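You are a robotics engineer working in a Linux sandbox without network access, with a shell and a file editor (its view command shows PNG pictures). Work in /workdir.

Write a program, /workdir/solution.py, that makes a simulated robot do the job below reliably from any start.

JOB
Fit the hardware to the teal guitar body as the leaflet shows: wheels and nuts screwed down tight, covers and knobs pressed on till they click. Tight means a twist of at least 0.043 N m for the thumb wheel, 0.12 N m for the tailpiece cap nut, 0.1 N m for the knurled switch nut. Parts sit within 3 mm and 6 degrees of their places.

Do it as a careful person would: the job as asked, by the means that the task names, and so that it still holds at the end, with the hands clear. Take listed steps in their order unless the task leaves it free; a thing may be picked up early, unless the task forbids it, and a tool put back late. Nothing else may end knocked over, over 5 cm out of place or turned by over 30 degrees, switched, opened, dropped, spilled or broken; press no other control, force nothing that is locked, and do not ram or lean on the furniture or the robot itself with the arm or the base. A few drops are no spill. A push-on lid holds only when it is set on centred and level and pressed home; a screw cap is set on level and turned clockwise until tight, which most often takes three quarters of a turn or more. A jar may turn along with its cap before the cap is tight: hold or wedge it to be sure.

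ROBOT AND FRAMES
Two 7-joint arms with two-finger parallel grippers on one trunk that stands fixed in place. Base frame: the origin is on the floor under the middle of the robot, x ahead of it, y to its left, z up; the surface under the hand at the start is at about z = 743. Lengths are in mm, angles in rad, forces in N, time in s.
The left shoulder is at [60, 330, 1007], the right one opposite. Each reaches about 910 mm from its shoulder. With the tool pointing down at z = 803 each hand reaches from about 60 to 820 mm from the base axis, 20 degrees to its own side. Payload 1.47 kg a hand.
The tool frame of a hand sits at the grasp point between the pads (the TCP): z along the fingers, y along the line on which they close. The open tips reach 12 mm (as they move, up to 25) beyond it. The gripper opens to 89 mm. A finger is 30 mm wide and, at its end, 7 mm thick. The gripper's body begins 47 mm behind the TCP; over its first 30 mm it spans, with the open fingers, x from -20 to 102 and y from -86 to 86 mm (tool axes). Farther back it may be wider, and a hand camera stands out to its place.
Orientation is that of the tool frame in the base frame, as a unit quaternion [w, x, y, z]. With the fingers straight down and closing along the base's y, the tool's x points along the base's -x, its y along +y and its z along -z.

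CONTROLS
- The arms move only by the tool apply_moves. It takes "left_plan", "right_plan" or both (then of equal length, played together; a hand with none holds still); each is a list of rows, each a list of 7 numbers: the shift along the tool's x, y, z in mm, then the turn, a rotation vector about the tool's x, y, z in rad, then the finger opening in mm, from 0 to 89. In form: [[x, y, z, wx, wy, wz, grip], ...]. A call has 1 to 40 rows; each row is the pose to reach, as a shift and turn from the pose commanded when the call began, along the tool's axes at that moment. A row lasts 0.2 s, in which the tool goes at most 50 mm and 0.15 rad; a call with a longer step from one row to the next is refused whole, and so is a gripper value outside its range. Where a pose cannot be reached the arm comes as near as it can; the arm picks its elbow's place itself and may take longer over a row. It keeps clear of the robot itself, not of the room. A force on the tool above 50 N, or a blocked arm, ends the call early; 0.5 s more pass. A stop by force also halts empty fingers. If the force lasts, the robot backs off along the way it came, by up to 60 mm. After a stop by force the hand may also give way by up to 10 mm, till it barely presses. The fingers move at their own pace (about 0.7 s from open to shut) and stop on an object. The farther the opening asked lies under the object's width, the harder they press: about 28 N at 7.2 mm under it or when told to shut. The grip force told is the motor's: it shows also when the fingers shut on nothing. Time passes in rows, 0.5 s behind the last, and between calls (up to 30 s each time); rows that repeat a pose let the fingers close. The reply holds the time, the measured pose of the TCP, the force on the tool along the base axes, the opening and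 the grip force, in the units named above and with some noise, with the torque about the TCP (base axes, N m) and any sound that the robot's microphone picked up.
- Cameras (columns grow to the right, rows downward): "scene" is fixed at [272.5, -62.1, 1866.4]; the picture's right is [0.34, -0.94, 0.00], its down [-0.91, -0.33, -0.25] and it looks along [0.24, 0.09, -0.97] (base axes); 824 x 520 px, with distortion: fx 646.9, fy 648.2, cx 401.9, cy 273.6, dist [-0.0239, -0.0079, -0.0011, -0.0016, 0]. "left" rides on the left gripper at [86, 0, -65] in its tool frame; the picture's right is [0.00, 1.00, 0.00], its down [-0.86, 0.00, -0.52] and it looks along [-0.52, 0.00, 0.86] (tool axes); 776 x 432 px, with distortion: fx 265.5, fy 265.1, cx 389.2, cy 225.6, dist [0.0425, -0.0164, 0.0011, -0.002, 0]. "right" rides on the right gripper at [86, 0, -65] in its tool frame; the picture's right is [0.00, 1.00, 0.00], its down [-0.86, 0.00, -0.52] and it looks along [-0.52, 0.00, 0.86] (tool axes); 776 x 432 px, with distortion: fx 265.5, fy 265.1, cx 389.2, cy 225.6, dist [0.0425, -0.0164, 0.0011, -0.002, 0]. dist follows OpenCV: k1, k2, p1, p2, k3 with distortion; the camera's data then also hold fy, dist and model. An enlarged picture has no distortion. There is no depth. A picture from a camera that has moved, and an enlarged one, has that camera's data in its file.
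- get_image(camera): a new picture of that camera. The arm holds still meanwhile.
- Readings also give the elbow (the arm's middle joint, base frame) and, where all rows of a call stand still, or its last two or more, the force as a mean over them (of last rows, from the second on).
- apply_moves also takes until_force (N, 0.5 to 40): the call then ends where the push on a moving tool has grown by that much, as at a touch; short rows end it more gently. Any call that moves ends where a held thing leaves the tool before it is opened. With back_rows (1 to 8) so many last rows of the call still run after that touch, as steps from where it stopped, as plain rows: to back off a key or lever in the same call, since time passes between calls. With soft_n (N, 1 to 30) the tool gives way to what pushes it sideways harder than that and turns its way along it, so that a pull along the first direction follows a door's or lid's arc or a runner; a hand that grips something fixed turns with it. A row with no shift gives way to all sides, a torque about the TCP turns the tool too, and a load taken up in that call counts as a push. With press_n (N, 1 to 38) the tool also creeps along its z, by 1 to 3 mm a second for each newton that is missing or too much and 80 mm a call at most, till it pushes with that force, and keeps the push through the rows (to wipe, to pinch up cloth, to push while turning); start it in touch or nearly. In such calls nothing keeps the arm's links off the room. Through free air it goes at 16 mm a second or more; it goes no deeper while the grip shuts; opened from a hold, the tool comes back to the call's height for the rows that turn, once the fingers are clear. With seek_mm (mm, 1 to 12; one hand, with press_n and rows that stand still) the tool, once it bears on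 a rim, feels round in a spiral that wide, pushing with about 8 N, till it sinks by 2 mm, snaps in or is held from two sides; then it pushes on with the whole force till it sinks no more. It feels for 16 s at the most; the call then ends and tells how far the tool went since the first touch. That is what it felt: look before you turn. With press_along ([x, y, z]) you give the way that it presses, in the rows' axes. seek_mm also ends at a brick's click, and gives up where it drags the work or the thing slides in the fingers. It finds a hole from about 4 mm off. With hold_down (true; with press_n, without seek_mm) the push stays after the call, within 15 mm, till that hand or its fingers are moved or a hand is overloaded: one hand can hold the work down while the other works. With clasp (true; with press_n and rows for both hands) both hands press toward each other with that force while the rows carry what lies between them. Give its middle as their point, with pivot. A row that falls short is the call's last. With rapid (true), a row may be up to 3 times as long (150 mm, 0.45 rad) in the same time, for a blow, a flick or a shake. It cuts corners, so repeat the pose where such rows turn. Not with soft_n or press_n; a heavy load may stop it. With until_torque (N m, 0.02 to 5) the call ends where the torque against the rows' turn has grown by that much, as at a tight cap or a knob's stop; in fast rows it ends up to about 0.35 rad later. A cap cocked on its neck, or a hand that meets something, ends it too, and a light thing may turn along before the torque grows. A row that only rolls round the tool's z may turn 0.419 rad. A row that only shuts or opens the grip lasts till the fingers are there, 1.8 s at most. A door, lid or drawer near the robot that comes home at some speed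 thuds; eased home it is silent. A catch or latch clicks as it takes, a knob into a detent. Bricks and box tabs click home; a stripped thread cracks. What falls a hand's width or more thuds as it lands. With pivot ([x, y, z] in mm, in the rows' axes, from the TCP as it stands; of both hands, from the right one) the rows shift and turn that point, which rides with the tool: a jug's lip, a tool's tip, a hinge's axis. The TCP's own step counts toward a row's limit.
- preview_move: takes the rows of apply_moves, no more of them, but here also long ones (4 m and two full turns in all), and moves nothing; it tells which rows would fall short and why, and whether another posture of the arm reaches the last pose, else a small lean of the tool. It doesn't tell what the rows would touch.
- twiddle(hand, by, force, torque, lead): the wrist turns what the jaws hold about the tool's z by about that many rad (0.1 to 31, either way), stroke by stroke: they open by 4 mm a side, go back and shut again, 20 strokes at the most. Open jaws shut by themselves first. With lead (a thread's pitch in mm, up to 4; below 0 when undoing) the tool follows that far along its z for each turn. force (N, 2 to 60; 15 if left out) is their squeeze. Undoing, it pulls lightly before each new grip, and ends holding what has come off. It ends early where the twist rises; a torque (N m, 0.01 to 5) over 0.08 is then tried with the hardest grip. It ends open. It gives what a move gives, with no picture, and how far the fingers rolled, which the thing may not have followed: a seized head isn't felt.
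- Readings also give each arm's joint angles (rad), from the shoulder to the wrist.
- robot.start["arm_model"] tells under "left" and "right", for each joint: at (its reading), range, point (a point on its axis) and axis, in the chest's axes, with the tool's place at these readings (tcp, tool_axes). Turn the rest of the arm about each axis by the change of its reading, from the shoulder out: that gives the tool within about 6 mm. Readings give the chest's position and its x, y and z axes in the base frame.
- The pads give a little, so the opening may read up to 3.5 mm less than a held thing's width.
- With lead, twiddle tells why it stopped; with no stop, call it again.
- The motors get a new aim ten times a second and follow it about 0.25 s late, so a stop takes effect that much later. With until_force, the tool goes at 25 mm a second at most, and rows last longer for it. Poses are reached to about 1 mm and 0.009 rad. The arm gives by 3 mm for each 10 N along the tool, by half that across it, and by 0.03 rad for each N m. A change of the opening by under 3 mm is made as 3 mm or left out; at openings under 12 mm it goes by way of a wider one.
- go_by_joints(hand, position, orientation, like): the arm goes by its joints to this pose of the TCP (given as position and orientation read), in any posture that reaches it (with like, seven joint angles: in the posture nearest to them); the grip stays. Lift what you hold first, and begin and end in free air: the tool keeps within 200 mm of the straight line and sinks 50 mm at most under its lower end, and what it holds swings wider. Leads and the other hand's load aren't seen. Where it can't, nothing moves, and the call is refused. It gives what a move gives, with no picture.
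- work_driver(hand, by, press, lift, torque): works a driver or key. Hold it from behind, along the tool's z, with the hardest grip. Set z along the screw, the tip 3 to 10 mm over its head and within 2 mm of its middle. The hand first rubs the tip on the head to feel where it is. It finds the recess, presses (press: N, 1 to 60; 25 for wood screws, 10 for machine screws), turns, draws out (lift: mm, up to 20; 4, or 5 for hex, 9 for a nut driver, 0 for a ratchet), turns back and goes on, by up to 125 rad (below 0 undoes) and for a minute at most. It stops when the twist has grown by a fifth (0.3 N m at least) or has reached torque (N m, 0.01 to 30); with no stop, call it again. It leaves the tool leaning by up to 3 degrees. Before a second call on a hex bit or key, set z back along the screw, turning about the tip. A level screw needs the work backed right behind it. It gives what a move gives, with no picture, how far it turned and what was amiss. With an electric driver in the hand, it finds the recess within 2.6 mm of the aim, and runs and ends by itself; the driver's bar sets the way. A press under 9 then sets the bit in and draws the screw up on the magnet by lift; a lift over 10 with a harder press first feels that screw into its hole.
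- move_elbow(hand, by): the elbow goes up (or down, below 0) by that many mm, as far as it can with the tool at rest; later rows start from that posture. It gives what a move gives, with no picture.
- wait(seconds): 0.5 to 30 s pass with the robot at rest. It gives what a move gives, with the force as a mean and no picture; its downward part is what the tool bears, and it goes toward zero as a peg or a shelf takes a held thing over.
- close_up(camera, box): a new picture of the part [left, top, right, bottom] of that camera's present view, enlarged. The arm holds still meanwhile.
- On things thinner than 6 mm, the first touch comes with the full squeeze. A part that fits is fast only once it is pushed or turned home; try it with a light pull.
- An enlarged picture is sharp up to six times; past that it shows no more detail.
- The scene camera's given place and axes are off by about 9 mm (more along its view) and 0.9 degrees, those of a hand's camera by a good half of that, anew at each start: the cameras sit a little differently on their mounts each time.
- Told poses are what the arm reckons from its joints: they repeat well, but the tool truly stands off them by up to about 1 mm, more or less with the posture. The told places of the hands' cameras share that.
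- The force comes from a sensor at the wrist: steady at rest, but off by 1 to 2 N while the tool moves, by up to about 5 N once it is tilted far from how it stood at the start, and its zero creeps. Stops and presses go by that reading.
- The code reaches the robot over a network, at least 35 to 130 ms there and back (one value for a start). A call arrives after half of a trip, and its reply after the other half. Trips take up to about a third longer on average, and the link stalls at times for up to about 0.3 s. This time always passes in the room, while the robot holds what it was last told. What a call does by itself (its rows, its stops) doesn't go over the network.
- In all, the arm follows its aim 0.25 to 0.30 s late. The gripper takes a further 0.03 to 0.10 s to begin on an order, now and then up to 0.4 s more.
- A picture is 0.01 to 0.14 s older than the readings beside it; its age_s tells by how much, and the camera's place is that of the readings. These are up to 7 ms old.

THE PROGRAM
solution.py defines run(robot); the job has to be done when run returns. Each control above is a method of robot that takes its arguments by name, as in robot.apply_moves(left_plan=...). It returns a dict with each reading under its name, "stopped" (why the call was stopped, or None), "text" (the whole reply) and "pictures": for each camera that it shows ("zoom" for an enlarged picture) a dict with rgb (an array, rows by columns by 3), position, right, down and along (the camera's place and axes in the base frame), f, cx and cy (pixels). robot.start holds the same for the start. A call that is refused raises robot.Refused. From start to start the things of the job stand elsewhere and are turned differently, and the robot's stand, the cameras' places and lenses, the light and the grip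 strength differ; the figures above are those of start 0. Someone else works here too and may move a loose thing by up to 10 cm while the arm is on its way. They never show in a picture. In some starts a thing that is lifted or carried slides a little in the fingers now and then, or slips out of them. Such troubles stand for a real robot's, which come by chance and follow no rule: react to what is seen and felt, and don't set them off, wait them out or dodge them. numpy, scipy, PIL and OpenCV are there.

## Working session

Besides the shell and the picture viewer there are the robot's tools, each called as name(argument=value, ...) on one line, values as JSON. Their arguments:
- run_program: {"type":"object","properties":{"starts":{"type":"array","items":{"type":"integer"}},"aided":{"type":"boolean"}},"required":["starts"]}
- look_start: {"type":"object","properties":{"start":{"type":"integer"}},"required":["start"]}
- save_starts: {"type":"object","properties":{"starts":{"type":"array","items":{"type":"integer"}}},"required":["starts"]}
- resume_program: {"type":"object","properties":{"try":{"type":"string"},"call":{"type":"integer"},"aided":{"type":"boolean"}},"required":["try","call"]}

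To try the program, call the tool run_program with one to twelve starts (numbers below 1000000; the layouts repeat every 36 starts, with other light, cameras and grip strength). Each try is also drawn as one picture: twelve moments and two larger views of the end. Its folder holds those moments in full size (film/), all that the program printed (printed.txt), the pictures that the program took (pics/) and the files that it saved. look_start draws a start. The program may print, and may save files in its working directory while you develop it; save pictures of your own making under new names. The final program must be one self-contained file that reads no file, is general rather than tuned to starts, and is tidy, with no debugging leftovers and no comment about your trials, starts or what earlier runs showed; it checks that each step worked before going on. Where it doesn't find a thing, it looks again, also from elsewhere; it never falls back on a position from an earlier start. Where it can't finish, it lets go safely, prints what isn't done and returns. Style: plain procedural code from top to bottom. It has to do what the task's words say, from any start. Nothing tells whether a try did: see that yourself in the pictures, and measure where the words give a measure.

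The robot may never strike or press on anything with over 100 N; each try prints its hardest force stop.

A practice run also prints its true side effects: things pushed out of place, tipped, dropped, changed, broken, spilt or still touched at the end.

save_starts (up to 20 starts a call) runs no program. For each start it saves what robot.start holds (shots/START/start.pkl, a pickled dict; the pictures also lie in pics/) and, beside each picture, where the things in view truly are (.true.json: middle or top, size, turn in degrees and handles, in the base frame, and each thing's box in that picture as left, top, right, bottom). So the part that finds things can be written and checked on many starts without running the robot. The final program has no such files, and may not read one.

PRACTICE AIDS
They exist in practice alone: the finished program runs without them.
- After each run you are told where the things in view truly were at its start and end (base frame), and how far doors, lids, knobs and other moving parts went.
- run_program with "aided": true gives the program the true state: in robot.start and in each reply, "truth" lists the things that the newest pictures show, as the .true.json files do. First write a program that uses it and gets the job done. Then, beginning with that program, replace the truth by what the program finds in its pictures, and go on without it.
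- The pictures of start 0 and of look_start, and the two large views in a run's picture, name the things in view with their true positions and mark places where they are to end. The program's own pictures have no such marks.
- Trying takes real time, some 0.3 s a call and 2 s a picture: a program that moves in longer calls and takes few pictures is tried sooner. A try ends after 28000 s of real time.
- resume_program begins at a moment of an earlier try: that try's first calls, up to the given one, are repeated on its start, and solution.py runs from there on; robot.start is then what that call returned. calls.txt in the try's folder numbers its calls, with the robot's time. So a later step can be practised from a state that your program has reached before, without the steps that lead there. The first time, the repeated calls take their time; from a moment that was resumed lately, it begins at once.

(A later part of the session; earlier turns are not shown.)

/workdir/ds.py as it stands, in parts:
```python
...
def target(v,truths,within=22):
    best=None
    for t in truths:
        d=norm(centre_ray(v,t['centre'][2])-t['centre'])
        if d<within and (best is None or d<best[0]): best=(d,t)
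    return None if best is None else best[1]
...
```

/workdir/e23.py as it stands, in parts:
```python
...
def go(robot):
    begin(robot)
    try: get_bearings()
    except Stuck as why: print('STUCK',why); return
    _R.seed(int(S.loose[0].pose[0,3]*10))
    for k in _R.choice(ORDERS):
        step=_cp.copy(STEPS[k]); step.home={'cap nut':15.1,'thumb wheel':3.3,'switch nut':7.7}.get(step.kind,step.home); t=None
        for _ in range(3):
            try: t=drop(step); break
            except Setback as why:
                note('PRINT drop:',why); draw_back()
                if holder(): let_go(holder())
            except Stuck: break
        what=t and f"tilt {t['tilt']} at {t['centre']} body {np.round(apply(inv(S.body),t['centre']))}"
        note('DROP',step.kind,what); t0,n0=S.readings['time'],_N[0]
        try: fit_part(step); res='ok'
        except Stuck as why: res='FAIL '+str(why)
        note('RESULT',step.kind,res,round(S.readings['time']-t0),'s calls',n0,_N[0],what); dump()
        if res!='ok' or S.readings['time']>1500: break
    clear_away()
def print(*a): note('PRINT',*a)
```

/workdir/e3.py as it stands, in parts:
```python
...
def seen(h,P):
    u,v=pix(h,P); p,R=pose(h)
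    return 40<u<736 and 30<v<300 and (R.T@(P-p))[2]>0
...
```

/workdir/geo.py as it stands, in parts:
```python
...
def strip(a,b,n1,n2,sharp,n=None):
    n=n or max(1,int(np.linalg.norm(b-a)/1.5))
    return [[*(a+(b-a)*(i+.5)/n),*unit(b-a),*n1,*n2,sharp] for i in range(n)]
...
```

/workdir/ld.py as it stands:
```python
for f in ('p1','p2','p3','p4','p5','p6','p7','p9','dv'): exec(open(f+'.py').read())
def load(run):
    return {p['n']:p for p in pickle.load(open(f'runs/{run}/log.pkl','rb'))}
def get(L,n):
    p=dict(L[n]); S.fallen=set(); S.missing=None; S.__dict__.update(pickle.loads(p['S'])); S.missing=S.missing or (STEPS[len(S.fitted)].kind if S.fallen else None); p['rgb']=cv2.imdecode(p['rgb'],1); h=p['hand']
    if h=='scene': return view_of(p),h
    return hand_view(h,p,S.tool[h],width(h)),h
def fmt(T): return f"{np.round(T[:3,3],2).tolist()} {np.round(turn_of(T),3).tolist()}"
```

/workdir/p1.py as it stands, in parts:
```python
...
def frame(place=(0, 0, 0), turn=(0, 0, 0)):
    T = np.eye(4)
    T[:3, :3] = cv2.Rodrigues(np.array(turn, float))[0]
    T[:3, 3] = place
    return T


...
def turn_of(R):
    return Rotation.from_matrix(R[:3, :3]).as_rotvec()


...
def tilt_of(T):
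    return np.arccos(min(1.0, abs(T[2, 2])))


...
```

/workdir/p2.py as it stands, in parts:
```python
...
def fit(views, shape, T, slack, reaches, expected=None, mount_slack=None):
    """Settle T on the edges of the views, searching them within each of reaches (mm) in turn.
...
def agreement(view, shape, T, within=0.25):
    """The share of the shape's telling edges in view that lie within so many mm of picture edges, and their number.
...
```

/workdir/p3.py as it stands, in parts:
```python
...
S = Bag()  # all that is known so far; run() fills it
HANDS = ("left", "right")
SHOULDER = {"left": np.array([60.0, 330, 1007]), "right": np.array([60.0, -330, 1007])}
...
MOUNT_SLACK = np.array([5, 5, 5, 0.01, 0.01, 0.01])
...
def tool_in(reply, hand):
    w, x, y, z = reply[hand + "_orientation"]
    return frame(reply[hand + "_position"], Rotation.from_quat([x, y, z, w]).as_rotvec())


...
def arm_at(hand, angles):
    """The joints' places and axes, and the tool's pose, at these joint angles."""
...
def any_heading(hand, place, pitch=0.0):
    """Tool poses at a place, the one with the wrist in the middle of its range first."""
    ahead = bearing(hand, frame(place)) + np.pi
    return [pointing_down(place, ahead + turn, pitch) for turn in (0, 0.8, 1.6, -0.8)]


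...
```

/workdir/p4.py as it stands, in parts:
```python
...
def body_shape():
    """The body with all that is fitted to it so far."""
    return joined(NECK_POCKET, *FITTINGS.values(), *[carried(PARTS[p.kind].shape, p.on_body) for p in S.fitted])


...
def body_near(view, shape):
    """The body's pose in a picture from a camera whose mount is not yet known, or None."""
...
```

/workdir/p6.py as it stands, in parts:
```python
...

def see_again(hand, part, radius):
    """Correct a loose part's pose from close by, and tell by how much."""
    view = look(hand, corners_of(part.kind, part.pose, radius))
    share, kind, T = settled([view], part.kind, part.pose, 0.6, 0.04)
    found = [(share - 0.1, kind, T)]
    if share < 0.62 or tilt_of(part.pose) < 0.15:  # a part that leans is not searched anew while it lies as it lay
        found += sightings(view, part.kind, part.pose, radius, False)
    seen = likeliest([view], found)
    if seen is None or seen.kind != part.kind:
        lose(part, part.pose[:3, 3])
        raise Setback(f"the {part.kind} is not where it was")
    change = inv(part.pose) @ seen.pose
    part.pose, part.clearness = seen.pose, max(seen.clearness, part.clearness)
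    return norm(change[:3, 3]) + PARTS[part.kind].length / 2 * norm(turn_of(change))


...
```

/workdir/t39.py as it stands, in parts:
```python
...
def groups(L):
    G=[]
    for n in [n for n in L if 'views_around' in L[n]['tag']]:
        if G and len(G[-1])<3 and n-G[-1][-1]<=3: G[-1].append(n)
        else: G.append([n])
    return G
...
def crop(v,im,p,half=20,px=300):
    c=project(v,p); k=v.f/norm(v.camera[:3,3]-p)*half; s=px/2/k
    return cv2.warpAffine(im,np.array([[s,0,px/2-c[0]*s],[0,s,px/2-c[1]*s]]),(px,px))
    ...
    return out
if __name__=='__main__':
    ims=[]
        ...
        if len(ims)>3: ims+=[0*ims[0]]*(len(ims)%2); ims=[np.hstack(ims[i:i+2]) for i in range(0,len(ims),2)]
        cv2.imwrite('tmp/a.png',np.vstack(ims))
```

```bash
cd /workdir && cat > t47.py <<'EOF'
exec(open('ld.py').read()); exec(open('ds.py').read())
rows=[]
for d in sorted(glob.glob('runs/031_*')):
    for p in pickle.load(open(d+'/log.pkl','rb')):
        h=p['hand']
        if h in HANDS:
            T=tool_in(p['r'],h); rows.append((h=='left',*p['r'][h+'_joint angles'],tilt_of(T),*T[:3,3],'survey' in p['tag']))
R=np.array(rows); np.set_printoptions(suppress=True,linewidth=200)
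for l in (0,1):
    A=R[R[:,0]==l]; print('left' if l else 'right',len(A)); print(np.percentile(A[:,1:9],[0,1,5,50,95,99,100],axis=0).round(2))
print(R[np.argsort(R[:,6])[:14]].round(2))
EOF
OMP_NUM_THREADS=1 python t47.py
```

```text
right 1108
[[-0.11 -0.67 -0.6   0.81 -0.76  0.42 -2.1   0.  ]
 [ 0.05 -0.63 -0.4   0.91 -0.44  0.5  -1.87  0.  ]
 [ 0.17 -0.39 -0.24  1.17 -0.28  0.65 -0.2   0.  ]
 [ 0.48  0.28  0.07  1.98 -0.03  0.8   0.07  0.  ]
 [ 0.9   0.91  0.37  2.69  0.1   1.07  0.57  0.31]
 [ 1.05  1.06  0.56  2.81  0.14  1.25  2.09  0.31]
 [ 1.12  1.15  0.9   2.98  0.32  1.72  2.37  0.61]]
left 1485
[[-0.55 -0.82 -0.59  0.81 -0.72  0.16 -2.66  0.  ]
 [-0.23 -0.54 -0.26  0.91 -0.45  0.45 -1.99  0.  ]
 [-0.12 -0.53 -0.1   1.12 -0.27  0.61 -0.33  0.  ]
 [ 0.09  0.22  0.28  2.18 -0.01  0.75  0.05  0.29]
 [ 0.67  0.9   0.57  2.58  0.43  1.1   1.14  0.3 ]
 [ 0.93  1.07  0.59  2.75  0.44  1.23  1.99  0.34]
 [ 1.07  1.14  1.13  2.98  1.59  1.51  2.25  0.98]]
[[  1.    -0.03   0.3   -0.06   2.39  -0.15   0.16   0.29   0.3  557.7  374.7  783.     0.  ]
 [  1.     0.     0.3    0.07   2.35  -0.5    0.24   0.8    0.3  559.8  283.8  786.8    0.  ]
 [  1.    -0.05   0.2   -0.04   2.39  -0.12   0.25   0.24   0.3  557.8  374.8  818.     0.  ]
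 [  1.    -0.04   0.2    0.13   2.36  -0.4    0.33   0.71   0.3  558.7  282.8  822.     0.  ]
 [  1.    -0.46   0.15   0.53   2.54  -0.35   0.35   0.64   0.15 479.1  292.4  786.2    0.  ]
 [  1.    -0.18   0.2    0.24   2.44  -0.26   0.37   0.55   0.15 508.3  300.2  786.2    0.  ]
 [  1.     0.06   0.29   0.04   2.31  -0.16   0.41   0.51   0.15 542.3  283.2  785.9    0.  ]
 [  1.     0.24  -0.11  -0.28   2.83  -0.08   0.42   0.81   0.   367.1  338.6  776.     0.  ]
 [  0.     0.54  -0.11   0.41   2.82   0.11   0.42   0.59   0.   244.4  -82.4  775.5    0.  ]
 [  1.     0.17  -0.03  -0.24   2.74  -0.02   0.44   0.47   0.   392.8  351.8  775.7    0.  ]
 [  1.    -0.28   0.29   0.56   2.39   1.16   0.44   0.99   0.64 492.   141.9  791.4    0.  ]
 [  1.    -0.49   0.02   0.59   2.54  -0.14   0.44   0.48   0.15 477.9  292.1  821.5    0.  ]
 [  1.     0.24   0.03  -0.42   2.67   0.04   0.44   0.31   0.   408.3  394.5  776.     0.  ]
 [  0.     0.59   0.03   0.25   2.66  -0.02   0.45   0.86   0.   297.3  -64.7  776.7    0.  ]]
```

```bash
cd /workdir && cat > t48.py <<'EOF'
exec(open('t39.py').read().split("if __name__")[0])
ims=[]
for run in ('034_start38','034_start39','034_start46'):
    L=load(run); row=[]
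    for n,p in L.items():
        if ('see_again' in p['tag'] or 'views_around' in p['tag']):
            v,h=get(L,n); t=target(v,[t for t in p['truth'] or [] if 'switch nut' in t['name']],14)
            if t and sum(r[0]==round(t['tilt']/30) for r in row)<(2 if t['tilt']<20 else 3):
                im=crop(v,v.rgb,np.array(t['centre']),px=250,half=15).copy(); cv2.putText(im,f"{n} {t['tilt']}",(5,20),0,.6,(255,255,0),2); row.append((round(t['tilt']/30),im))
    row=[r[1] for r in row][:6]; ims.append(np.hstack(row+[0*row[0]]*(6-len(row))))
cv2.imwrite('tmp/a.png',np.vstack(ims)[...,::-1])
EOF
OMP_NUM_THREADS=1 python t48.py; ./tr 034_start38 395 440 170 | head -50
```

```text
419 634.3 l travel [405.4,193.9,831.6] F [0.0,-0.2,0.4] w 88.9 
421 638.9 l travel [405.1,192.9,831.6] F [-0.4,0.1,-0.3] w 88.9 
423 643.4 l travel [405.6,194.0,831.4] F [0.1,-0.2,0.1] w 88.9 
   > examine switch nut 0.92 [405. 194. 753.] => [('switch nut',1.11,'[403.94,195.5,748.97] [0.001,-0.005,-0.0]')] TRUTH [('knurled switch nut',[404.0,195.0,751.0],180,-1
425 652.1 l travel [429.8,330.5,1269.9] F [0.0,0.0,0.0] w 88.9 
426 656.9 r travel [402.9,196.2,820.6] F [0.2,-0.2,0.4] w 40.3 
   > approach switch nut right cost 9 pitch 0 opening 31.1 [403.94,195.5,748.97] [0.001,-0.005,-0.0]
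   > see_again switch nut change 0.94 clear 1.11 [404.46,194.95,748.68] [-0.004,0.007,-0.0]
428 658.9 r settle_on [405.1,195.3,783.9] F [0.2,0.0,0.5] w 30.4 
   > see_again switch nut change 5.01 clear 1.11 [407.57,196.09,751.5] [0.004,-0.06,0.001]
PRINT the switch nut has moved
430 660.2 r rise [405.0,195.3,793.5] F [0.4,0.0,0.2] w 30.4 
431 661.9 r travel [405.9,195.6,822.5] F [0.3,-0.1,0.3] w 40.3 
   > approach switch nut right cost 9 pitch 0 opening 31.1 [407.57,196.09,751.5] [0.004,-0.06,0.001]
   > see_again switch nut change 5.10 clear 1.11 [404.41,195.08,748.66] [-0.005,0.014,-0.0]
433 664.0 r settle_on [404.6,194.9,783.7] F [-0.2,0.2,0.6] w 30.4 
   > see_again switch nut change 0.52 clear 1.11 [404.79,195.16,748.87] [-0.003,0.007,-0.0]
435 665.3 r settle_on [404.4,194.9,781.6] F [0.1,-0.2,0.4] w 30.4 
436 666.8 r lower [405.0,195.7,775.0] F [0.0,-0.1,0.5] w 30.4 
437 668.0 r pause [405.0,195.7,775.1] F [0.1,0.0,0.5] w 19.5 
438 669.1 r pause [405.0,195.7,775.1] F [0.0,-0.2,0.5] w 19.5 
439 670.5 r rise [404.6,195.6,794.2] F [0.2,0.0,0.3] w 19.5 
440 676.0 r travel [523.7,-214.9,853.9] F [0.4,-0.1,0.4] w 19.5 
```

View /workdir/tmp/a.png

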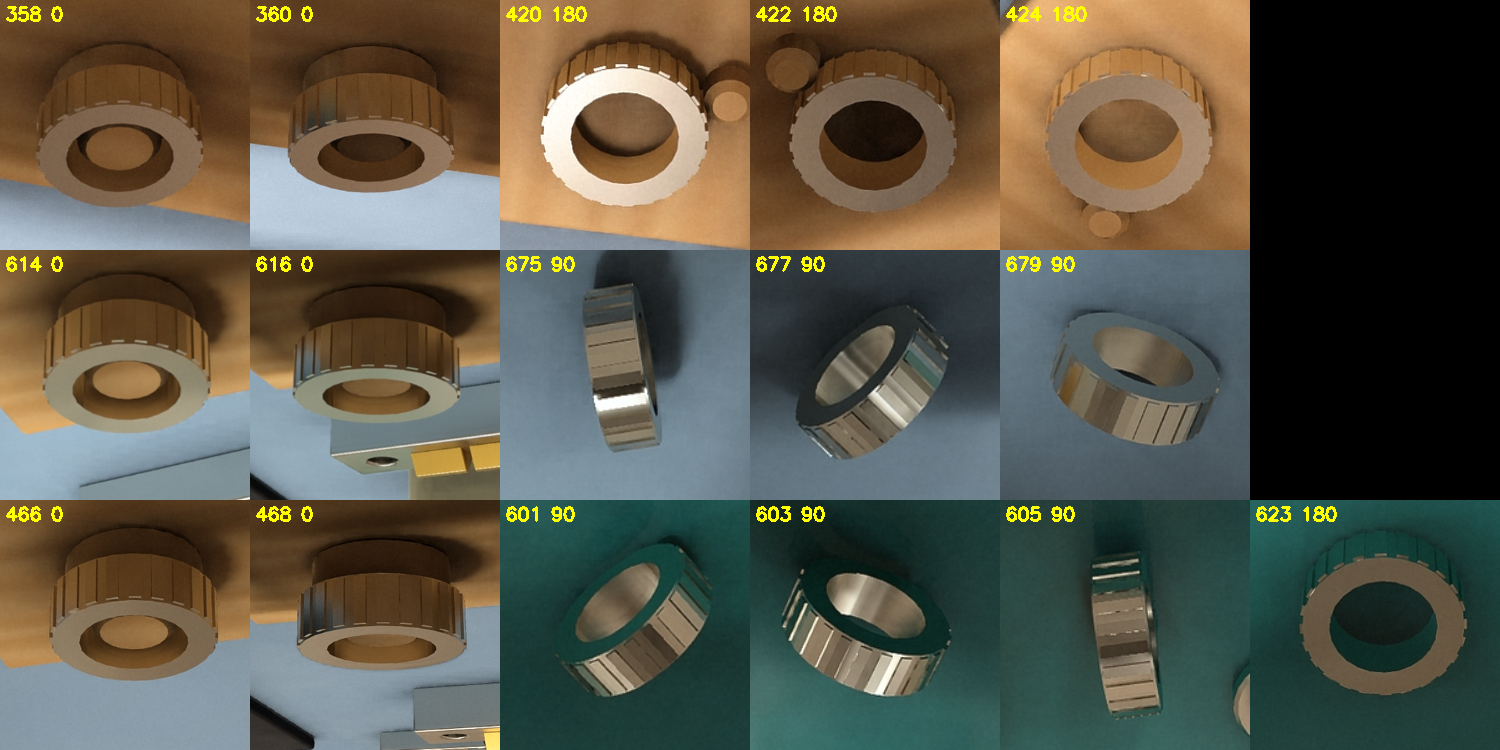

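```bash
cd /workdir && ./tr 034_start38 441 470 200 | head -42; echo; grep -n "ease_down\|catch_thread" runs/034_start39/trace.txt | tail -8 | cut -c1-200
```

```text
   > see_body True 0.87 [440.71,-120.69,785.96] [0.001,-0.002,-0.001]
   > aim share 0.96 hand [-0.17,-0.01,26.23] [0.001,-0.004,-0.0] body [440.44,-120.91,785.97] [0.001,-0.002,-0.001] part-on-body [83.27,-93.87,41.68] [-0.006,0.002,-2.882]
443 677.5 r settle_on [521.5,-215.1,846.0] F [-0.1,0.2,0.7] w 19.5 
   > aim share 0.98 hand [-0.15,-0.01,26.2] [0.002,-0.003,0.0] body [440.3,-120.81,785.97] [0.001,-0.002,-0.001] part-on-body [81.26,-94.16,33.81] [-0.001,0.004,-2.874]
445 678.8 r settle_on [522.4,-214.7,843.3] F [0.1,0.1,0.4] w 19.5 
446 682.0 r lower [522.3,-214.7,817.9] F [0.1,0.1,0.2] w 19.5 
   > ease_down True [82.01,-93.79,5.7] [-0.001,0.004,-2.874]
447 683.9 r catch_thread [522.2,-215.0,817.8] F [-0.2,-0.2,0.4] w 19.5 
448 684.7 r rise [522.2,-214.9,819.8] F [0.1,-0.1,0.1] w 19.5 
   > catch_thread False
449 687.1 r seat [522.2,-215.0,846.7] F [0.3,0.1,0.1] w 19.5 
450 689.0 r settle_on [522.2,-214.2,846.3] F [-0.1,-0.1,0.1] w 19.5 
   > aim share 0.97 hand [-0.16,-0.02,26.2] [0.003,-0.003,0.0] body [440.45,-120.72,785.97] [0.001,-0.002,-0.001] part-on-body [81.87,-93.44,34.1] [0.001,-0.0,-2.884]
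452 690.2 r settle_on [522.5,-214.2,843.5] F [0.2,0.0,0.6] w 19.5 
453 691.5 r settle_on [523.2,-214.7,844.2] F [0.1,-0.2,0.3] w 19.5 
454 692.7 r settle_on [522.2,-214.4,843.8] F [0.0,0.2,0.7] w 19.5 
455 696.0 r lower [522.2,-215.3,817.4] F [0.3,0.1,0.7] w 19.5 
   > ease_down True [81.77,-94.58,5.2] [-0.002,-0.0,-2.876]
456 697.8 r catch_thread [522.2,-215.2,817.3] F [-0.1,-0.2,0.7] w 19.5 
457 698.7 r rise [522.2,-215.0,820.0] F [0.1,-0.1,0.4] w 19.5 
   > catch_thread False
458 701.1 r seat [522.0,-214.7,846.6] F [0.2,0.1,0.0] w 19.5 
459 703.0 r settle_on [522.4,-214.8,846.2] F [0.5,0.1,0.3] w 19.5 
   > aim share 0.97 hand [-0.13,-0.02,26.18] [0.004,-0.003,0.0] body [440.41,-120.81,785.98] [0.001,-0.002,-0.001] part-on-body [82.07,-93.91,34.01] [-0.001,0.004,-2.88]
461 704.2 r settle_on [522.5,-214.8,843.5] F [0.1,-0.2,0.1] w 19.5 
462 707.5 r lower [522.8,-214.7,818.6] F [0.1,0.4,0.3] w 19.5 
   > ease_down True [82.42,-93.84,6.41] [-0.001,0.004,-2.882]
463 709.3 r catch_thread [522.8,-215.0,817.3] F [-0.1,0.3,0.3] w 19.5 
464 710.2 r rise [522.6,-215.0,819.9] F [0.3,0.2,0.1] w 19.5 
   > catch_thread False
465 712.6 r seat [522.6,-215.2,846.9] F [0.3,0.0,0.5] w 19.5 
466 714.4 r settle_on [522.4,-215.1,846.4] F [0.3,-0.2,0.0] w 19.5 
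   > aim share 0.97 hand [-0.12,-0.04,26.16] [0.004,-0.002,0.0] body [440.17,-120.72,785.99] [0.001,-0.002,-0.001] part-on-body [82.39,-94.43,34.22] [0.002,-0.005,-2.88]
468 715.7 r settle_on [521.1,-214.8,843.8] F [0.0,0.3,0.4] w 19.5 
469 716.9 r settle_on [521.6,-215.0,843.4] F [0.3,0.3,0.3] w 19.5 
470 720.2 r lower [521.6,-214.2,817.8] F [0.4,0.1,0.1] w 19.5 
   > ease_down True [81.54,-93.56,5.62] [0.002,-0.005,-2.882]

384:605 870.2 apply_m r lower<ease_down<seat [433.0, 28.2, 814.6] F [-0.6, 0.1, 0.7] M [-0.01, -0.05, 0.01] w 24.4 hd -2.35 j3/7 0.093 0.012 gap 37 stopped in row 2 (right hand): TOUCH
385:   > ease_down True [-106.93, 148.2, 3.0] [0.0, -0.005, -2.353]
480:773 1110.3 apply_m r lower<ease_down<seat [621.8, -213.9, 819.4] F [-0.4, 0.3, 0.5] M [-0.03, -0.05, 0.01] w 19.1 hd -2.88 j3/7 -0.073 -0.093 gap 41 stopped in row 13 (right hand): TOUCH
481:774 1111.5 apply_m r lower<ease_down<seat [621.8, -213.9, 819.4] F [-0.6, 0.3, 0.7] M [-0.03, -0.09, 0.02] w 19.1 hd -2.88 j3/7 -0.073 -0.093 gap 41 stopped in row 2 (right hand): TOUCH
482:   > ease_down True [82.57, -94.0, 8.49] [0.006, -0.003, -2.878]
483:775 1113.2 apply_m r catch_thread<seat [621.9, -214.1, 819.3] F [-0.4, 0.5, 0.1] M [-0.03, -0.07, 0.0] w 19.1 hd 2.8 j3/7 -0.175 0.456 gap 41 
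484:776 1114.0 apply_m r rise<catch_thread<seat [621.9, -214.1, 819.3] F [1.4, 0.8, -4.4] M [-0.02, -0.11, 0.0] w 19.1 hd 2.8 j3/7 -0.173 0.456 gap 41 
485:   > catch_thread True
```

```bash
cd /workdir && ./rs 034_start50 260 | sed -n '/DROP thumb wheel tilt 180/,$p' | grep -v see_again | head -24; echo; ./rs 034_start41 260 | sed -n '/DROP thumb wheel tilt 90/,$p' | grep -v see_again | head -8;  echo; ./rs 034_start46 230 | sed -n '/DROP thumb wheel/,$p' | grep -v see_again | head -12
```

```text
DROP thumb wheel tilt 180 at [535.0, 410.0, 743.0] body [ 42. 480. -43.]
   > examine thumb wheel on its head 0.69 [534. 410. 740.] => [('thumb wheel on its head', 0.9, '[534.5, 410.5, 740.49] [-0.0, 0.0, 0.0]')] TRUTH [('thumb wheel', [535.0, 410.0, 743.0], 180, 31.0)]
   > approach thumb wheel on its head left cost 74 pitch -0.3 opening 32.6 [534.5, 410.5, 740.49] [-0.0, 0.0, 0.0]
PRINT the fingers shut to 6.7 mm, which is not the thumb wheel on its head
   > approach thumb wheel on its head left cost 74 pitch -0.3 opening 32.6 [534.7, 410.7, 740.46] [-0.0, 0.0, 0.0]
PRINT the fingers shut to 11.2 mm, which is not the thumb wheel on its head
   > approach thumb wheel on its head left cost 75 pitch -0.3 opening 32.6 [535.0, 409.9, 740.18] [-0.0, 0.0, -0.0]
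PRINT the fingers shut to 10.4 mm, which is not the thumb wheel on its head
   > approach thumb wheel on its head left cost 74 pitch -0.3 opening 32.6 [534.3, 409.3, 740.29] [0.0, -0.0, 0.0]
PRINT the fingers shut to 11.2 mm, which is not the thumb wheel on its head
   > approach thumb wheel on its head left cost 83 pitch 0 opening 32.6 [533.8, 408.5, 740.13] [-0.0, -0.0, -0.0]
   > examine thumb wheel 0.93 [535. 102. 785.] => [('thumb wheel on its head', 0.9, '[542.2, 101.4, 785.37] [-0.0, 0.0, 0.0]')] TRUTH [('thumb wheel', [542.0, 101.0, 788.0], 180, -8.0)]
   > approach thumb wheel on its head right cost 83 pitch 0 opening 32.6 [542.2, 101.4, 785.37] [-0.0, 0.0, 0.0]
   > examine thumb wheel 0.95 [591.  45. 784.] => [('thumb wheel on its head', 0.9, '[597.8, 49.1, 784.7] [0.0, 0.0, -0.0]')] TRUTH [('thumb wheel', [597.0, 49.0, 788.0], 180, -32.0)]
   > approach thumb wheel on its head right cost 83 pitch 0 opening 32.6 [597.8, 49.1, 784.7] [0.0, 0.0, -0.0]
   > examine thumb wheel 0.98 [592.  45. 784.] => [('thumb wheel on its head', 0.8, '[598.7, 48.3, 784.08] [0.0, -0.0, -0.0]')] TRUTH [('thumb wheel', [598.0, 49.0, 788.0], 180, -38.0)]
   > approach thumb wheel on its head right cost 87 pitch 0 opening 32.6 [598.7, 48.3, 784.08] [0.0, -0.0, -0.0]
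   > examine thumb wheel 0.89 [591.  45. 784.] => [('thumb wheel on its head', 0.9, '[597.8, 48.7, 784.58] [0.0, -0.0, 0.0]')] TRUTH [('thumb wheel', [597.0, 49.0, 788.0], 180, -38.0)]
   > approach thumb wheel on its head right cost 85 pitch 0 opening 32.6 [597.8, 48.7, 784.58] [0.0, -0.0, 0.0]
   > examine thumb wheel 0.93 [591.  44. 784.] => [('thumb wheel on its head', 0.7, '[599.3, 47.4, 784.32] [0.0, 0.0, 0.0]')] TRUTH [('thumb wheel', [598.0, 48.0, 788.0], 180, -38.0)]
   > approach thumb wheel on its head right cost 86 pitch 0 opening 32.6 [599.3, 47.4, 784.32] [0.0, 0.0, 0.0]
   > examine thumb wheel 0.85 [591.  45. 784.] => [('thumb wheel on its head', 0.9, '[598.6, 48.3, 784.33] [0.0, -0.0, 0.0]')] TRUTH [('thumb wheel', [598.0, 48.0, 788.0], 180, -38.0)]
PRINT the thumb wheel does not stay upright
   > approach thumb wheel on its head right cost 86 pitch 0 opening 32.6 [598.6, 48.3, 784.33] [0.0, -0.0, 0.0]

DROP thumb wheel tilt 90 at [622.0, 38.0, 794.0] body [ 82. 107.   8.]
   > examine thumb wheel on its side 0.84 [622.  38. 785.] => [('thumb wheel on its side', 1.0, '[622.5, 38.4, 785.19] [0.0, 0.0, -1.074]')] TRUTH [('thumb wheel', [622.0, 38.0, 794.0], 90, 29.0)]
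   > approach thumb wheel on its side right cost 41 pitch 0.95 opening 32.6 [622.5, 38.4, 785.19] [0.0, 0.0, -1.074]
   > examine thumb wheel 1.02 [541. 101. 785.] => [('thumb wheel', 0.9, '[539.9, 98.6, 785.37] [0.0, -0.0, -0.0]')] TRUTH [('thumb wheel', [541.0, 99.0, 788.0], 0, -143.0)]
   > approach thumb wheel right cost 0 pitch 0 opening 32.6 [539.9, 98.6, 785.37] [0.0, -0.0, -0.0]
RESULT thumb wheel ok 175 s calls 629 742 tilt 90 at [622.0, 38.0, 794.0] body [ 82. 107.   8.]
   > approach switch nut right cost 14 pitch -0.6 opening 31.1 [560.9, 236.6, 753.04] [0.0, 0.0, 0.0]
DROP switch nut tilt 90 at [671.0, 144.0, 752.0] body [131. 213. -35.]

DROP thumb wheel tilt 180 at [806.0, 169.0, 743.0] body [316. 238. -43.]
   > examine thumb wheel on its head 0.71 [806. 170. 740.] => [('thumb wheel on its head', 0.9, '[806.0, 169.5, 740.52] [0.0, -0.0, -0.0]')] TRUTH [('thumb wheel', [806.0, 169.0, 743.0], 180, 54.0)]
PRINT no hand can get at the thumb wheel on its head
   > examine thumb wheel on its head 0.71 [806. 169. 740.] => [('thumb wheel on its head', 0.8, '[806.3, 169.4, 739.92] [0.0, -0.0, 0.0]')] TRUTH [('thumb wheel', [806.0, 169.0, 743.0], 180, 54.0)]
PRINT no hand can get at the thumb wheel on its head
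   > examine thumb wheel on its head 0.74 [806. 170. 740.] => [('thumb wheel on its head', 0.9, '[806.0, 169.5, 740.27] [-0.0, -0.0, -0.0]')] TRUTH [('thumb wheel', [806.0, 169.0, 743.0], 180, 54.0)]
PRINT no hand can get at the thumb wheel on its head
   > examine thumb wheel on its head 0.70 [806. 169. 740.] => [('thumb wheel on its head', 0.7, '[806.0, 169.2, 739.98] [-0.0, -0.0, -0.0]')] TRUTH [('thumb wheel', [806.0, 169.0, 743.0], 180, 54.0)]
   > approach thumb wheel right cost 8 pitch 0 opening 30.6 [679.6, 14.5, 739.74] [0.0, 0.0, 0.0]
RESULT thumb wheel ok 265 s calls 291 463 tilt 180 at [806.0, 169.0, 743.0] body [316. 238. -43.]
   > approach switch nut right cost 8 pitch -0.6 opening 33.1 [519.5, 238.5, 752.73] [0.0, 0.0, 0.0]
DROP switch nut tilt 90 at [553.0, 22.0, 794.0] body [64. 92.  8.]
```

```bash
cd /workdir && n=$(grep -n "was blo" runs/034_start46/trace.txt | head -1 | cut -d: -f1); sed -n "$((n-7)),$((n+5))p" runs/034_start46/trace.txt | sed 's/ M \[[^]]*\]//; s/apply_m //' | cut -c1-290; echo; grep -n "does not get" runs/034_start46/trace.txt | head -3; n=$(grep -n "does not get" runs/034_start46/trace.txt | head -1 | cut -d: -f1); sed -n "$((n-5)),$((n+3))p" runs/034_start46/trace.txt | sed 's/ M \[[^]]*\]//; s/apply_m //' | cut -c1-250; echo ==41; grep -n "stopped" runs/034_start41/trace.txt | grep -v TOUCH | cut -c1-330 | head -5
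```

```text
1508 get_image right look<see_body<inspect
   > see_body True 0.91 [488.92, -69.23, 784.79] [0.004, -0.004, -0.001]
1509 close_up right look<inspect
   > inspect switch nut share 0.20 None TRUTH [('ch nut', [572.0, -164.0, 788.0], 2.0, 180, [785.0, 791.0])]
1510 2231.8 r travel<park<use<approach [430.1, -329.7, 1270.5] F [-0.4, 0.0, 0.5] w 48.7 hd 3.14 j3/7 0.103 -0.012 gap 79 
1511 2235.9 l travel<approach<take<take_upright [248.1, -215.2, 945.6] F [-0.2, -0.1, -1.2] w 42.9 hd 2.78 j3/7 1.963 1.457 gap 266 
PRINT the left hand does not get where it should
1512 2238.7 l travel<park<use<hand_over [344.7, 71.2, 1115.4] F [-0.1, 0.7, -1.0] w 42.9 hd 2.97 j3/7 2.423 1.312 gap -3 the left upper arm leant on something, up to 37 N | stopped in row 10 (left hand): the arm was blocked (upper arm on something outside); the commanded pose is now the me
PRINT the left hand was stopped on its way: stopped in row 10 (left hand): the arm was blocked (upper arm on something outside); the commanded pose is now the measured one
RESULT switch nut FAIL the switch nut could not be fitted 1490 s calls 480 1512 tilt 90 at [553.0, 22.0, 794.0] body [64. 92.  8.]
1513 2243.0 l travel<park<<lambda><clear_away [432.8, 273.1, 1250.7] F [0.2, 1.3, -0.2] w 42.9 hd 3.12 j3/7 2.255 0.806 gap 8 the left forearm leant on something, up to 39 N | stopped in row 13 (left hand): the arm was blocked (forearm on something outside); the commanded pose is now the m
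PRINT the left hand was stopped on its way: stopped in row 13 (left hand): the arm was blocked (forearm on something outside); the commanded pose is now the measured one

927:PRINT the left hand does not get where it should
936:PRINT the left hand does not get where it should
945:PRINT the left hand does not get where it should
   > examine switch nut on its side 0.70 [450. -75. 775.] => [] TRUTH []
1460 2094.8 r travel<views_around<examine<survey [201.1, -467.5, 820.5] F [-0.2, 0.7, 0.5] w 88.7 hd -1.71 j3/7 -1.033 -1.929 gap 93 
   > examine switch nut on its side 0.59 [ 205. -446.  740.] => [('switch nut on its side', 0.58, '[192.96, -434.98, 739.7] [-0.119, 0.03, 2.647]')] TRUTH []
1462 2102.0 r travel<park<use<approach [430.3, -329.9, 1270.4] F [-0.3, 0.3, 0.3] w 88.7 hd 3.14 j3/7 0.094 -0.012 gap 93 
1463 2107.0 l travel<approach<take<take_upright [245.2, -218.8, 944.8] F [0.1, 0.1, -1.7] w 42.9 hd 2.79 j3/7 0.674 1.836 gap 258 
PRINT the left hand does not get where it should
1464 2113.2 l travel<park<use<hand_over [431.7, 330.3, 1269.3] F [-0.1, 1.1, 0.2] w 42.9 hd 3.13 j3/7 0.031 -0.01 gap 86 
1465 2116.7 r travel<hand_over<inspect [572.0, -164.0, 851.9] F [-0.3, 0.2, 0.5] w 48.7 hd -2.88 j3/7 0.244 0.129 gap 86 
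1466 get_image right look<see_body<inspect
==41
71:311 391.9 apply_m r pause<set_opening<take<drop [421.5, 251.3, 769.6] F [0.5, 0.1, 0.7] M [0.01, 0.01, 0.06] w 10.4 hd 0.26 j3/7 0.155 -1.45 gap 100 stopped in row 1 (right hand): the held thing left the tool; the commanded pose is now the measured one
234:476 652.6 apply_m r press<seat [434.0, 79.6, 810.7] F [-1.1, -1.9, 1.2] M [0.12, -0.04, -0.01] w 24.4 hd -2.36 j3/7 0.201 0.133 gap 112 stopped in row 3 (right hand): the force on the tool passed its limit at 50 N (the readings are from after the stop); the commanded pose is now the measured one
586:911 1314.4 apply_m r catch_thread<seat [622.8, -164.7, 819.7] F [-0.4, -0.6, 0.2] M [0.07, -0.06, 0.0] w 11.7 hd 3.09 j3/7 0.01 0.346 gap 94 stopped in row 3 (right hand): the held thing left the tool; the commanded pose is now the measured one
```

```bash
cd /workdir && ./rs 034_start55 200 | sed -n '/DROP/,$p' | head -24; echo; ./rs 034_start48 220 | sed -n '/DROP thumb/,$p' | head -12; echo; ./rs 034_start51 220 | sed -n '/DROP thumb/,$p' | head -4; ./rs 034_start51 220 | tail -5; ./rs 034_start40 200 | head -2; ./tr 034_start40 1 30 | head -30
```

```text
DROP cap nut tilt 180 at [511.0, -55.0, 792.0] body [-29.  65.   7.]
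   > examine cap nut on its head 0.86 [511. -55. 785.] => [('cap nut on its head', 1.0, '[510.8, -55.4, 784.98] [0.0, -0.0, 0.0]')] TRUTH [('cap nut', [511.0, -55.0, 792.0], 180, -91.0)]
   > approach cap nut on its head right cost 40 pitch -0.6 opening 24.9 [510.8, -55.4, 784.98] [0.0, -0.0, 0.0]
   > see_again cap nut on its head change 1.52 clear 1.06 [511.3, -54.5, 785.9] [-0.0, -0.0, 0.001]
   > see_again cap nut on its head change 0.66 clear 1.06 [511.1, -54.6, 785.39] [0.0, -0.0, 0.001]
PRINT the right hand was stopped on its way: stopped in row 4 (right hand): the held thing left the tool; the commanded pose is now the measured one
PRINT the cap nut on its head has slipped out of the fingers
   > examine cap nut on its head 0.90 [521. -50. 785.] => [('cap nut on its head', 1.0, '[521.1, -49.7, 785.04] [0.0, -0.0, -0.0]')] TRUTH [('cap nut', [521.0, -50.0, 792.0], 180, -95.0)]
   > approach cap nut on its head right cost 15 pitch 0.95 opening 28.9 [521.1, -49.7, 785.04] [0.0, -0.0, -0.0]
   > see_again cap nut on its head change 0.66 clear 1.01 [521.0, -50.0, 785.54] [0.0, -0.0, -0.0]
   > see_again cap nut on its head change 0.20 clear 1.01 [520.9, -50.0, 785.7] [0.0, -0.0, -0.0]
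PRINT the right hand was stopped on its way: stopped in row 1 (right hand): the held thing left the tool; the commanded pose is now the measured one
PRINT the cap nut on its head has slipped out of the fingers
   > examine cap nut 0.94 [514. -53. 785.] => [('cap nut on its head', 1.0, '[514.8, -52.5, 785.24] [0.0, -0.0, -0.0]')] TRUTH [('cap nut', [515.0, -53.0, 792.0], 180, -103.0)]
   > approach cap nut on its head right cost 27 pitch 0.95 opening 24.9 [514.8, -52.5, 785.24] [0.0, -0.0, -0.0]
   > see_again cap nut on its head change 0.77 clear 1.02 [514.8, -53.1, 785.6] [-0.0, 0.0, 0.0]
   > see_again cap nut on its head change 0.48 clear 1.02 [515.1, -53.0, 785.59] [0.0, -0.0, 0.0]
PRINT the right hand does not get where it should
PRINT the right hand has no free way
PRINT the right hand has no free way
PRINT the right hand has no free way
PRINT the right hand has no free way
PRINT the right hand has no free way
PRINT the right hand has no free way

DROP thumb wheel tilt 29 at [490.0, 140.0, 745.0] body [ 50. 260. -42.]
   > examine thumb wheel 0.75 [486. 139. 742.] => [('thumb wheel', 0.7, '[503.8, 140.9, 740.25] [-0.0, -0.0, 0.0]'), ('thumb wheel', 1.1, '[491.1, 140.0, 741.92] [-0.2, -0.4, 0.096]')] TRUTH [('thumb wheel', [490.0, 140.
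   > approach thumb wheel right cost 77 pitch 0 opening 23.6 [491.1, 140.0, 741.92] [-0.2, -0.4, 0.096]
   > see_again thumb wheel change 0.60 clear 1.12 [490.7, 139.6, 742.05] [-0.2, -0.4, 0.097]
   > see_again thumb wheel change 1.04 clear 1.12 [491.3, 139.9, 742.73] [-0.2, -0.4, 0.099]
PRINT the fingers shut to 10.4 mm, which is not the thumb wheel
   > approach thumb wheel right cost 79 pitch 0 opening 23.6 [491.3, 139.9, 742.73] [-0.2, -0.4, 0.099]
PRINT the thumb wheel is not where it was
   > examine thumb wheel on its side 0.56 [489. 140. 739.] => [('thumb wheel', 0.7, '[503.8, 140.9, 740.25] [-0.0, -0.0, 0.0]'), ('thumb wheel', 0.9, '[491.3, 137.0, 743.06] [-0.5, -0.3, 0.073]')] TRUTH [('thumb wheel', 
   > approach thumb wheel right cost 117 pitch 0.6 opening 30.6 [491.3, 137.0, 743.06] [-0.5, -0.3, 0.073]
   > see_again thumb wheel change 0.93 clear 0.98 [491.8, 136.8, 743.74] [-0.5, -0.3, 0.072]
   > see_again thumb wheel change 0.55 clear 0.98 [491.8, 136.9, 744.06] [-0.5, -0.3, 0.071]

DROP thumb wheel tilt 34 at [502.0, -30.0, 781.0] body [11. -9. -5.]
   > examine thumb wheel 0.62 [501. -33. 779.] => [] TRUTH [('thumb wheel', [502.0, -30.0, 781.0], 34, -178.0)]
   > examine thumb wheel on its side 0.58 [258. -38. 740.] => [] TRUTH []
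   > examine thumb wheel on its side 0.60 [ 652. -435.  740.] => [] TRUTH []
   > examine thumb wheel on its side 0.57 [754.  48. 757.] => [('thumb wheel on its side', 0.6, '[770.7, 44.7, 758.2] [0.0, -0.1, 0.755]')] TRUTH []
   > approach thumb wheel left cost 0 pitch 0 opening 32.6 [620.8, 401.0, 740.38] [-0.0, -0.0, 0.0]
   > see_again thumb wheel change 1.37 clear 0.92 [620.5, 402.2, 739.76] [-0.0, 0.0, -0.0]
   > see_again thumb wheel change 0.40 clear 0.96 [620.4, 402.5, 739.88] [-0.0, 0.0, -0.0]
RESULT thumb wheel ok 1697 s calls 382 1971 tilt 34 at [502.0, -30.0, 781.0] body [11. -9. -5.]
PRINT the pictures of the body do not agree
   > approach black knob right cost 53 pitch -0.45 opening 39 [346.1, -41.5, 739.87] [0.0, 0.0, 0.0]
1 7.2 l travel [429.4,329.6,1269.8] F [-0.3,0.0,-0.2] w 88.8 
2 13.7 r travel [532.9,-158.9,895.9] F [0.1,0.1,0.0] w 88.8 
4 15.8 r travel [533.7,-49.0,895.8] F [0.1,0.0,0.0] w 88.8 
6 20.4 r travel [533.7,-49.3,896.1] F [0.0,-0.1,-0.1] w 88.8 
8 28.3 r travel [533.0,-49.5,895.8] F [0.3,-0.2,-0.1] w 88.8 
10 32.7 r calibrate [533.9,-48.9,896.3] F [0.1,0.2,-0.1] w 18.8 
11 34.2 r calibrate [539.8,-50.1,831.4] F [-0.2,-0.4,0.0] w 18.8 
12 39.4 r lower [539.7,-50.0,810.3] F [0.1,-0.2,0.2] w 18.8 r23 TOUCH
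13 40.4 r pause [539.7,-50.0,810.3] F [0.0,-0.1,0.3] w 18.8 
14 41.6 r calibrate [540.1,-49.9,831.8] F [0.0,-0.1,0.0] w 18.8 
15 45.5 r travel [539.8,-50.2,841.0] F [0.0,0.0,-0.2] w 18.8 
16 48.2 r travel [399.6,-208.7,1010.6] F [0.0,0.1,-0.1] w 88.4 
```

```bash
cd /workdir && cat > t49.py <<'EOF'
import re,glob,ast
rows=[]
for f in sorted(glob.glob('runs/034_*/trace.txt')):
    lines=open(f).read().split('\n')
    for i,l in enumerate(lines):
        if '> examine' in l:
            a,b=l.split('=>')[1].split('TRUTH'); seen=ast.literal_eval(a.strip()); tr=ast.literal_eval(b.strip())
            nv=0
            for m in lines[i-1::-1][:12]:
                if '> examine' in m: break
                nv+='travel<views_around' in m
            if seen:
                k,s,p=seen[-1]; p=ast.literal_eval(p.split('] ')[0]+']')
                t=[t for t in tr if abs(t[1][0]-p[0])+abs(t[1][1]-p[1])<9 and k.split(' on ')[0].split()[-1] in t[0]]
                rows.append((bool(t),s,nv,k,t[0][2] if t else [x[0][-9:] for x in tr],f[14:16],[round(x) for x in p]))
from collections import Counter
print('true:',sorted(Counter((r[1],r[2]) for r in rows if r[0] and r[1]<.88).items()),sum(r[0] for r in rows))
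for r in sorted({str(r) for r in rows if r[0] and r[1]<.8}): print(r)
print('false')
for r in sorted({str(r) for r in rows if not r[0]}): print(r)
EOF
python t49.py | cut -c1-400 | head -60; cat > t50.py <<'EOF'
exec(open('t46.py').read().split("if __name__")[0])
L=load('034_start39'); get(L,max(L))
for h in HANDS:
    T=any_heading(h,(490,SHOULDER[h][1]/2,1020))[0]
    def res(a):
        P=arm_at(h,a)[2]; return np.r_[P[:3,3]-T[:3,3],100*turn_of(P@inv(T)),100*a[2]]
    print(h,least_squares(res,[.3,0,0,2,0,1,0]).x.round(2))
EOF
OMP_NUM_THREADS=1 python t50.py; grep -n -B12 "do not agree" runs/034_start40/trace.txt | cut -c1-150 | tail -14
```

```text
true: [((0.68, 3), 1), ((0.7, 3), 1), ((0.73, 3), 1), ((0.76, 3), 1), ((0.77, 3), 1), ((0.78, 3), 1), ((0.79, 3), 3), ((0.81, 3), 2), ((0.83, 3), 4), ((0.84, 3), 4), ((0.85, 3), 4), ((0.86, 3), 1), ((0.87, 3), 1)] 134
(True, 0.68, 3, 'cap nut on its head', 180, '48', [661, 232, 740])
(True, 0.7, 3, 'black knob', 0, '48', [320, 313, 740])
(True, 0.73, 3, 'thumb wheel on its head', 180, '46', [806, 169, 740])
(True, 0.76, 3, 'thumb wheel on its head', 180, '50', [599, 47, 784])
(True, 0.77, 3, 'cap nut', 0, '38', [541, -5, 786])
(True, 0.78, 3, 'black knob on its side', 85, '51', [552, -38, 785])
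(True, 0.79, 3, 'cap nut', 0, '46', [588, 45, 786])
(True, 0.79, 3, 'thumb wheel on its head', 180, '50', [599, 48, 784])
(True, 0.79, 3, 'thumb wheel', 34, '51', [503, -32, 778])
false
(False, 0.56, 1, 'switch nut on its side', [], '41', [804, 9, 776])
(False, 0.58, 1, 'switch nut on its side', [], '46', [193, -435, 740])
(False, 0.65, 1, 'switch nut on its side', [], '41', [824, 100, 793])
(False, 0.67, 1, 'thumb wheel on its side', [], '51', [771, 45, 758])
(False, 0.82, 1, 'switch nut on its side', [], '46', [176, -427, 740])
left [ 0.37 -0.06 -0.    1.95  0.    1.25  0.  ]
right [ 0.37 -0.06 -0.    1.95  0.    1.25  0.  ]
19-55 get_image right look<survey<search<get_bearings
20-83 131.6 apply_m r travel<search<get_bearings [620.0, 20.2, 1010.0] F [-0.1, -0.2, -0.3] M [0.04, -0.02, 0.01] w 88.4 hd -2.58 j3/7 -0.028 -0.003 g
21-84 get_image right look<survey<search<get_bearings
22-119 172.5 apply_m r travel<park<use<calibrate [430.3, -330.3, 1269.8] F [-0.2, -0.3, -0.1] M [0.05, -0.02, 0.0] w 88.4 hd -3.14 j3/7 -0.269 0.033 g
23-120 176.8 apply_m l travel<calibrate<get_bearings [539.8, -159.7, 901.0] F [-0.4, 0.2, 0.0] M [-0.02, -0.07, 0.01] w 88.8 hd 2.47 j3/7 0.243 0.204 
24-121 close_up left look<calibrate<get_bearings
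25-122 178.9 apply_m l travel<calibrate<get_bearings [540.0, -50.3, 900.6] F [-0.2, -0.1, -0.5] M [0.02, -0.04, 0.0] w 88.8 hd 2.47 j3/7 0.253 0.087 g
26-123 close_up left look<calibrate<get_bearings
27-124 183.5 apply_m l travel<calibrate<get_bearings [540.0, -50.2, 900.3] F [-0.2, 0.1, -0.7] M [-0.01, -0.03, 0.01] w 88.8 hd 0.38 j3/7 0.614 -1.878
28-125 close_up left look<calibrate<get_bearings
29-126 191.3 apply_m l travel<calibrate<get_bearings [540.2, -49.5, 900.1] F [0.1, 0.1, -0.1] M [-0.01, 0.0, 0.0] w 88.8 hd -1.71 j3/7 -0.106 2.063 ga
30-127 close_up left look<calibrate<get_bearings
31:PRINT the pictures of the body do not agree
```

```bash
cd /workdir && cat > t51.py <<'EOF'
exec(open('ld.py').read()); exec(open('ds.py').read())
from multiprocessing import Pool
def one(run):
    L=load(run); ns=[n for n in L if 'calibrate' in L[n]['tag']]; out=[]
    for k in range(0,len(ns)-3,4):
        shape=None; views=[]; sh=[]
        for n in ns[k:k+4]:
            v,h=get(L,n); shape=shape or body_shape(); T=body_near(v,shape)
            if T is None: out.append((run,h,'none',n)); break
            v.from_body=inv(T)@v.camera; views.append(v); sh.append(round(agreement(v,shape,T)[0],2))
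        else:
            def misfit(x):
                body, mount = S.body @ frame(x[:3], x[3:6]), frame(x[6:9], x[9:])
                gaps = [inv(body @ view.from_body) @ view.told @ mount for view in views]
                return np.concatenate([np.r_[G[:3, 3], 150 * turn_of(G)] for G in gaps] + [x[6:] / MOUNT_SLACK * 0.1])
            r=least_squares(misfit, np.zeros(12), x_scale=[1, 1, 1, 0.01, 0.01, 0.01] * 2); x=r.x
            for view in views: view.camera = view.told @ frame(x[6:9], x[9:])
            body = fit(views, shape, S.body @ frame(x[:3], x[3:6]), (10, 10, 10, 0.02, 0.02, 0.03), (1.5, 1, 0.8), mount_slack=MOUNT_SLACK)
            out.append((run,h,sh,[round(agreement(v,shape,body)[0],2) for v in views],'resid',abs(r.fun[:24]).reshape(4,6).max(1).round(1).tolist()))
    return out
if __name__=='__main__':
    for o in sum(Pool(2).map(one,sys.argv[1:]),[]): print(*o)
EOF
OMP_NUM_THREADS=1 python t51.py 034_start40 034_start39 034_start48 034_start55 $(ls runs | grep 031_)
```

```text
034_start40 right [0.85, 0.89, 0.86, 0.85] [0.84, 0.89, 0.86, 0.87] resid [0.5, 0.5, 0.4, 0.3]
034_start40 left [0.82, 0.94, 0.9, 0.85] [0.85, 0.54, 0.88, 0.86] resid [0.9, 0.6, 0.6, 0.4]
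034_start40 left [0.86, 0.93, 0.91, 0.89] [0.87, 0.93, 0.87, 0.88] resid [0.7, 0.6, 0.5, 0.1]
034_start39 right [0.85, 0.89, 0.89, 0.91] [0.84, 0.86, 0.89, 0.89] resid [0.5, 0.5, 0.3, 0.3]
034_start39 left [0.88, 0.94, 0.88, 0.83] [0.84, 0.86, 0.86, 0.78] resid [0.5, 0.6, 0.3, 0.3]
034_start48 right [0.87, 0.92, 0.93, 0.86] [0.87, 0.9, 0.92, 0.88] resid [0.5, 0.2, 0.5, 0.5]
034_start48 left [0.86, 0.94, 0.9, 0.87] [0.82, 0.91, 0.91, 0.85] resid [0.5, 0.5, 0.2, 0.2]
034_start55 right [0.87, 0.92, 0.9, 0.9] [0.86, 0.9, 0.88, 0.91] resid [0.3, 0.3, 0.2, 0.2]
034_start55 left [0.82, 0.94, 0.89, 0.89] [0.85, 0.94, 0.89, 0.82] resid [0.7, 0.6, 0.4, 0.4]
031_start0 right [0.94, 0.91, 0.91, 0.87] [0.91, 0.86, 0.92, 0.87] resid [0.5, 0.6, 0.3, 0.3]
031_start0 left [0.86, 0.94, 0.85, 0.85] [0.84, 0.92, 0.83, 0.81] resid [0.5, 0.6, 0.2, 0.2]
031_start11 right [0.9, 0.92, 0.89, 0.89] [0.89, 0.89, 0.88, 0.89] resid [0.3, 0.3, 0.3, 0.3]
031_start11 left [0.93, 0.93, 0.89, 0.87] [0.87, 0.95, 0.83, 0.85] resid [0.2, 0.4, 0.3, 0.3]
031_start13 right [0.9, 0.92, 0.88, 0.87] [0.89, 0.9, 0.89, 0.89] resid [0.4, 0.5, 0.3, 0.4]
031_start13 left [0.77, 0.94, 0.9, 0.85] [0.86, 0.94, 0.91, 0.85] resid [0.7, 0.7, 0.4, 0.3]
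031_start14 right [0.92, 0.9, 0.91, 0.9] [0.85, 0.86, 0.9, 0.85] resid [0.6, 0.6, 0.3, 0.3]
031_start14 left [0.9, 0.93, 0.87, 0.83] [0.86, 0.91, 0.85, 0.84] resid [0.4, 0.5, 0.2, 0.2]
031_start15 right [0.91, 0.92, 0.91, 0.91] [0.9, 0.9, 0.91, 0.89] resid [0.3, 0.3, 0.4, 0.3]
031_start15 left [0.75, 0.96, 0.91, 0.88] [0.85, 0.96, 0.89, 0.88] resid [0.9, 0.8, 0.5, 0.4]
031_start16 right [0.91, 0.85, 0.88, 0.83] [0.85, 0.83, 0.84, 0.84] resid [0.6, 0.9, 0.6, 0.6]
031_start16 left [0.9, 0.92, 0.88, 0.85] [0.89, 0.8, 0.8, 0.83] resid [0.3, 0.6, 0.5, 0.4]
031_start17 right [0.91, 0.89, 0.88, 0.86] [0.89, 0.89, 0.88, 0.88] resid [0.5, 0.7, 0.5, 0.5]
031_start17 left [0.71, 0.93, 0.9, 0.87] [0.85, 0.91, 0.91, 0.88] resid [1.0, 0.8, 0.3, 0.4]
031_start18 right [0.91, 0.92, 0.93, 0.86] [0.89, 0.9, 0.93, 0.89] resid [0.3, 0.3, 0.3, 0.2]
031_start18 left [0.78, 0.97, 0.93, 0.91] [0.86, 0.96, 0.93, 0.91] resid [0.9, 0.7, 0.4, 0.3]
031_start19 right [0.9, 0.88, 0.86, 0.87] [0.88, 0.87, 0.85, 0.89] resid [0.4, 0.5, 0.3, 0.2]
031_start19 left [0.9, 0.94, 0.87, 0.87] [0.87, 0.84, 0.82, 0.76] resid [0.6, 0.7, 0.2, 0.3]
031_start5 right [0.93, 0.88, 0.89, 0.89] [0.92, 0.87, 0.87, 0.88] resid [0.3, 0.3, 0.1, 0.1]
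031_start5 left [0.86, 0.95, 0.89, 0.88] [0.85, 0.94, 0.89, 0.84] resid [0.8, 0.7, 0.2, 0.2]
031_start6 right [0.9, 0.92, 0.91, 0.92] [0.89, 0.88, 0.91, 0.94] resid [0.2, 0.4, 0.2, 0.3]
031_start6 left [0.84, 0.88, 0.87, 0.87] [0.86, 0.8, 0.8, 0.85] resid [0.2, 0.4, 0.3, 0.2]
031_start8 right [0.86, 0.91, 0.91, 0.87] [0.83, 0.85, 0.91, 0.89] resid [0.4, 0.4, 0.2, 0.4]
031_start8 left [0.86, 0.93, 0.87, 0.86] [0.88, 0.9, 0.87, 0.87] resid [0.5, 0.4, 0.4, 0.2]
```

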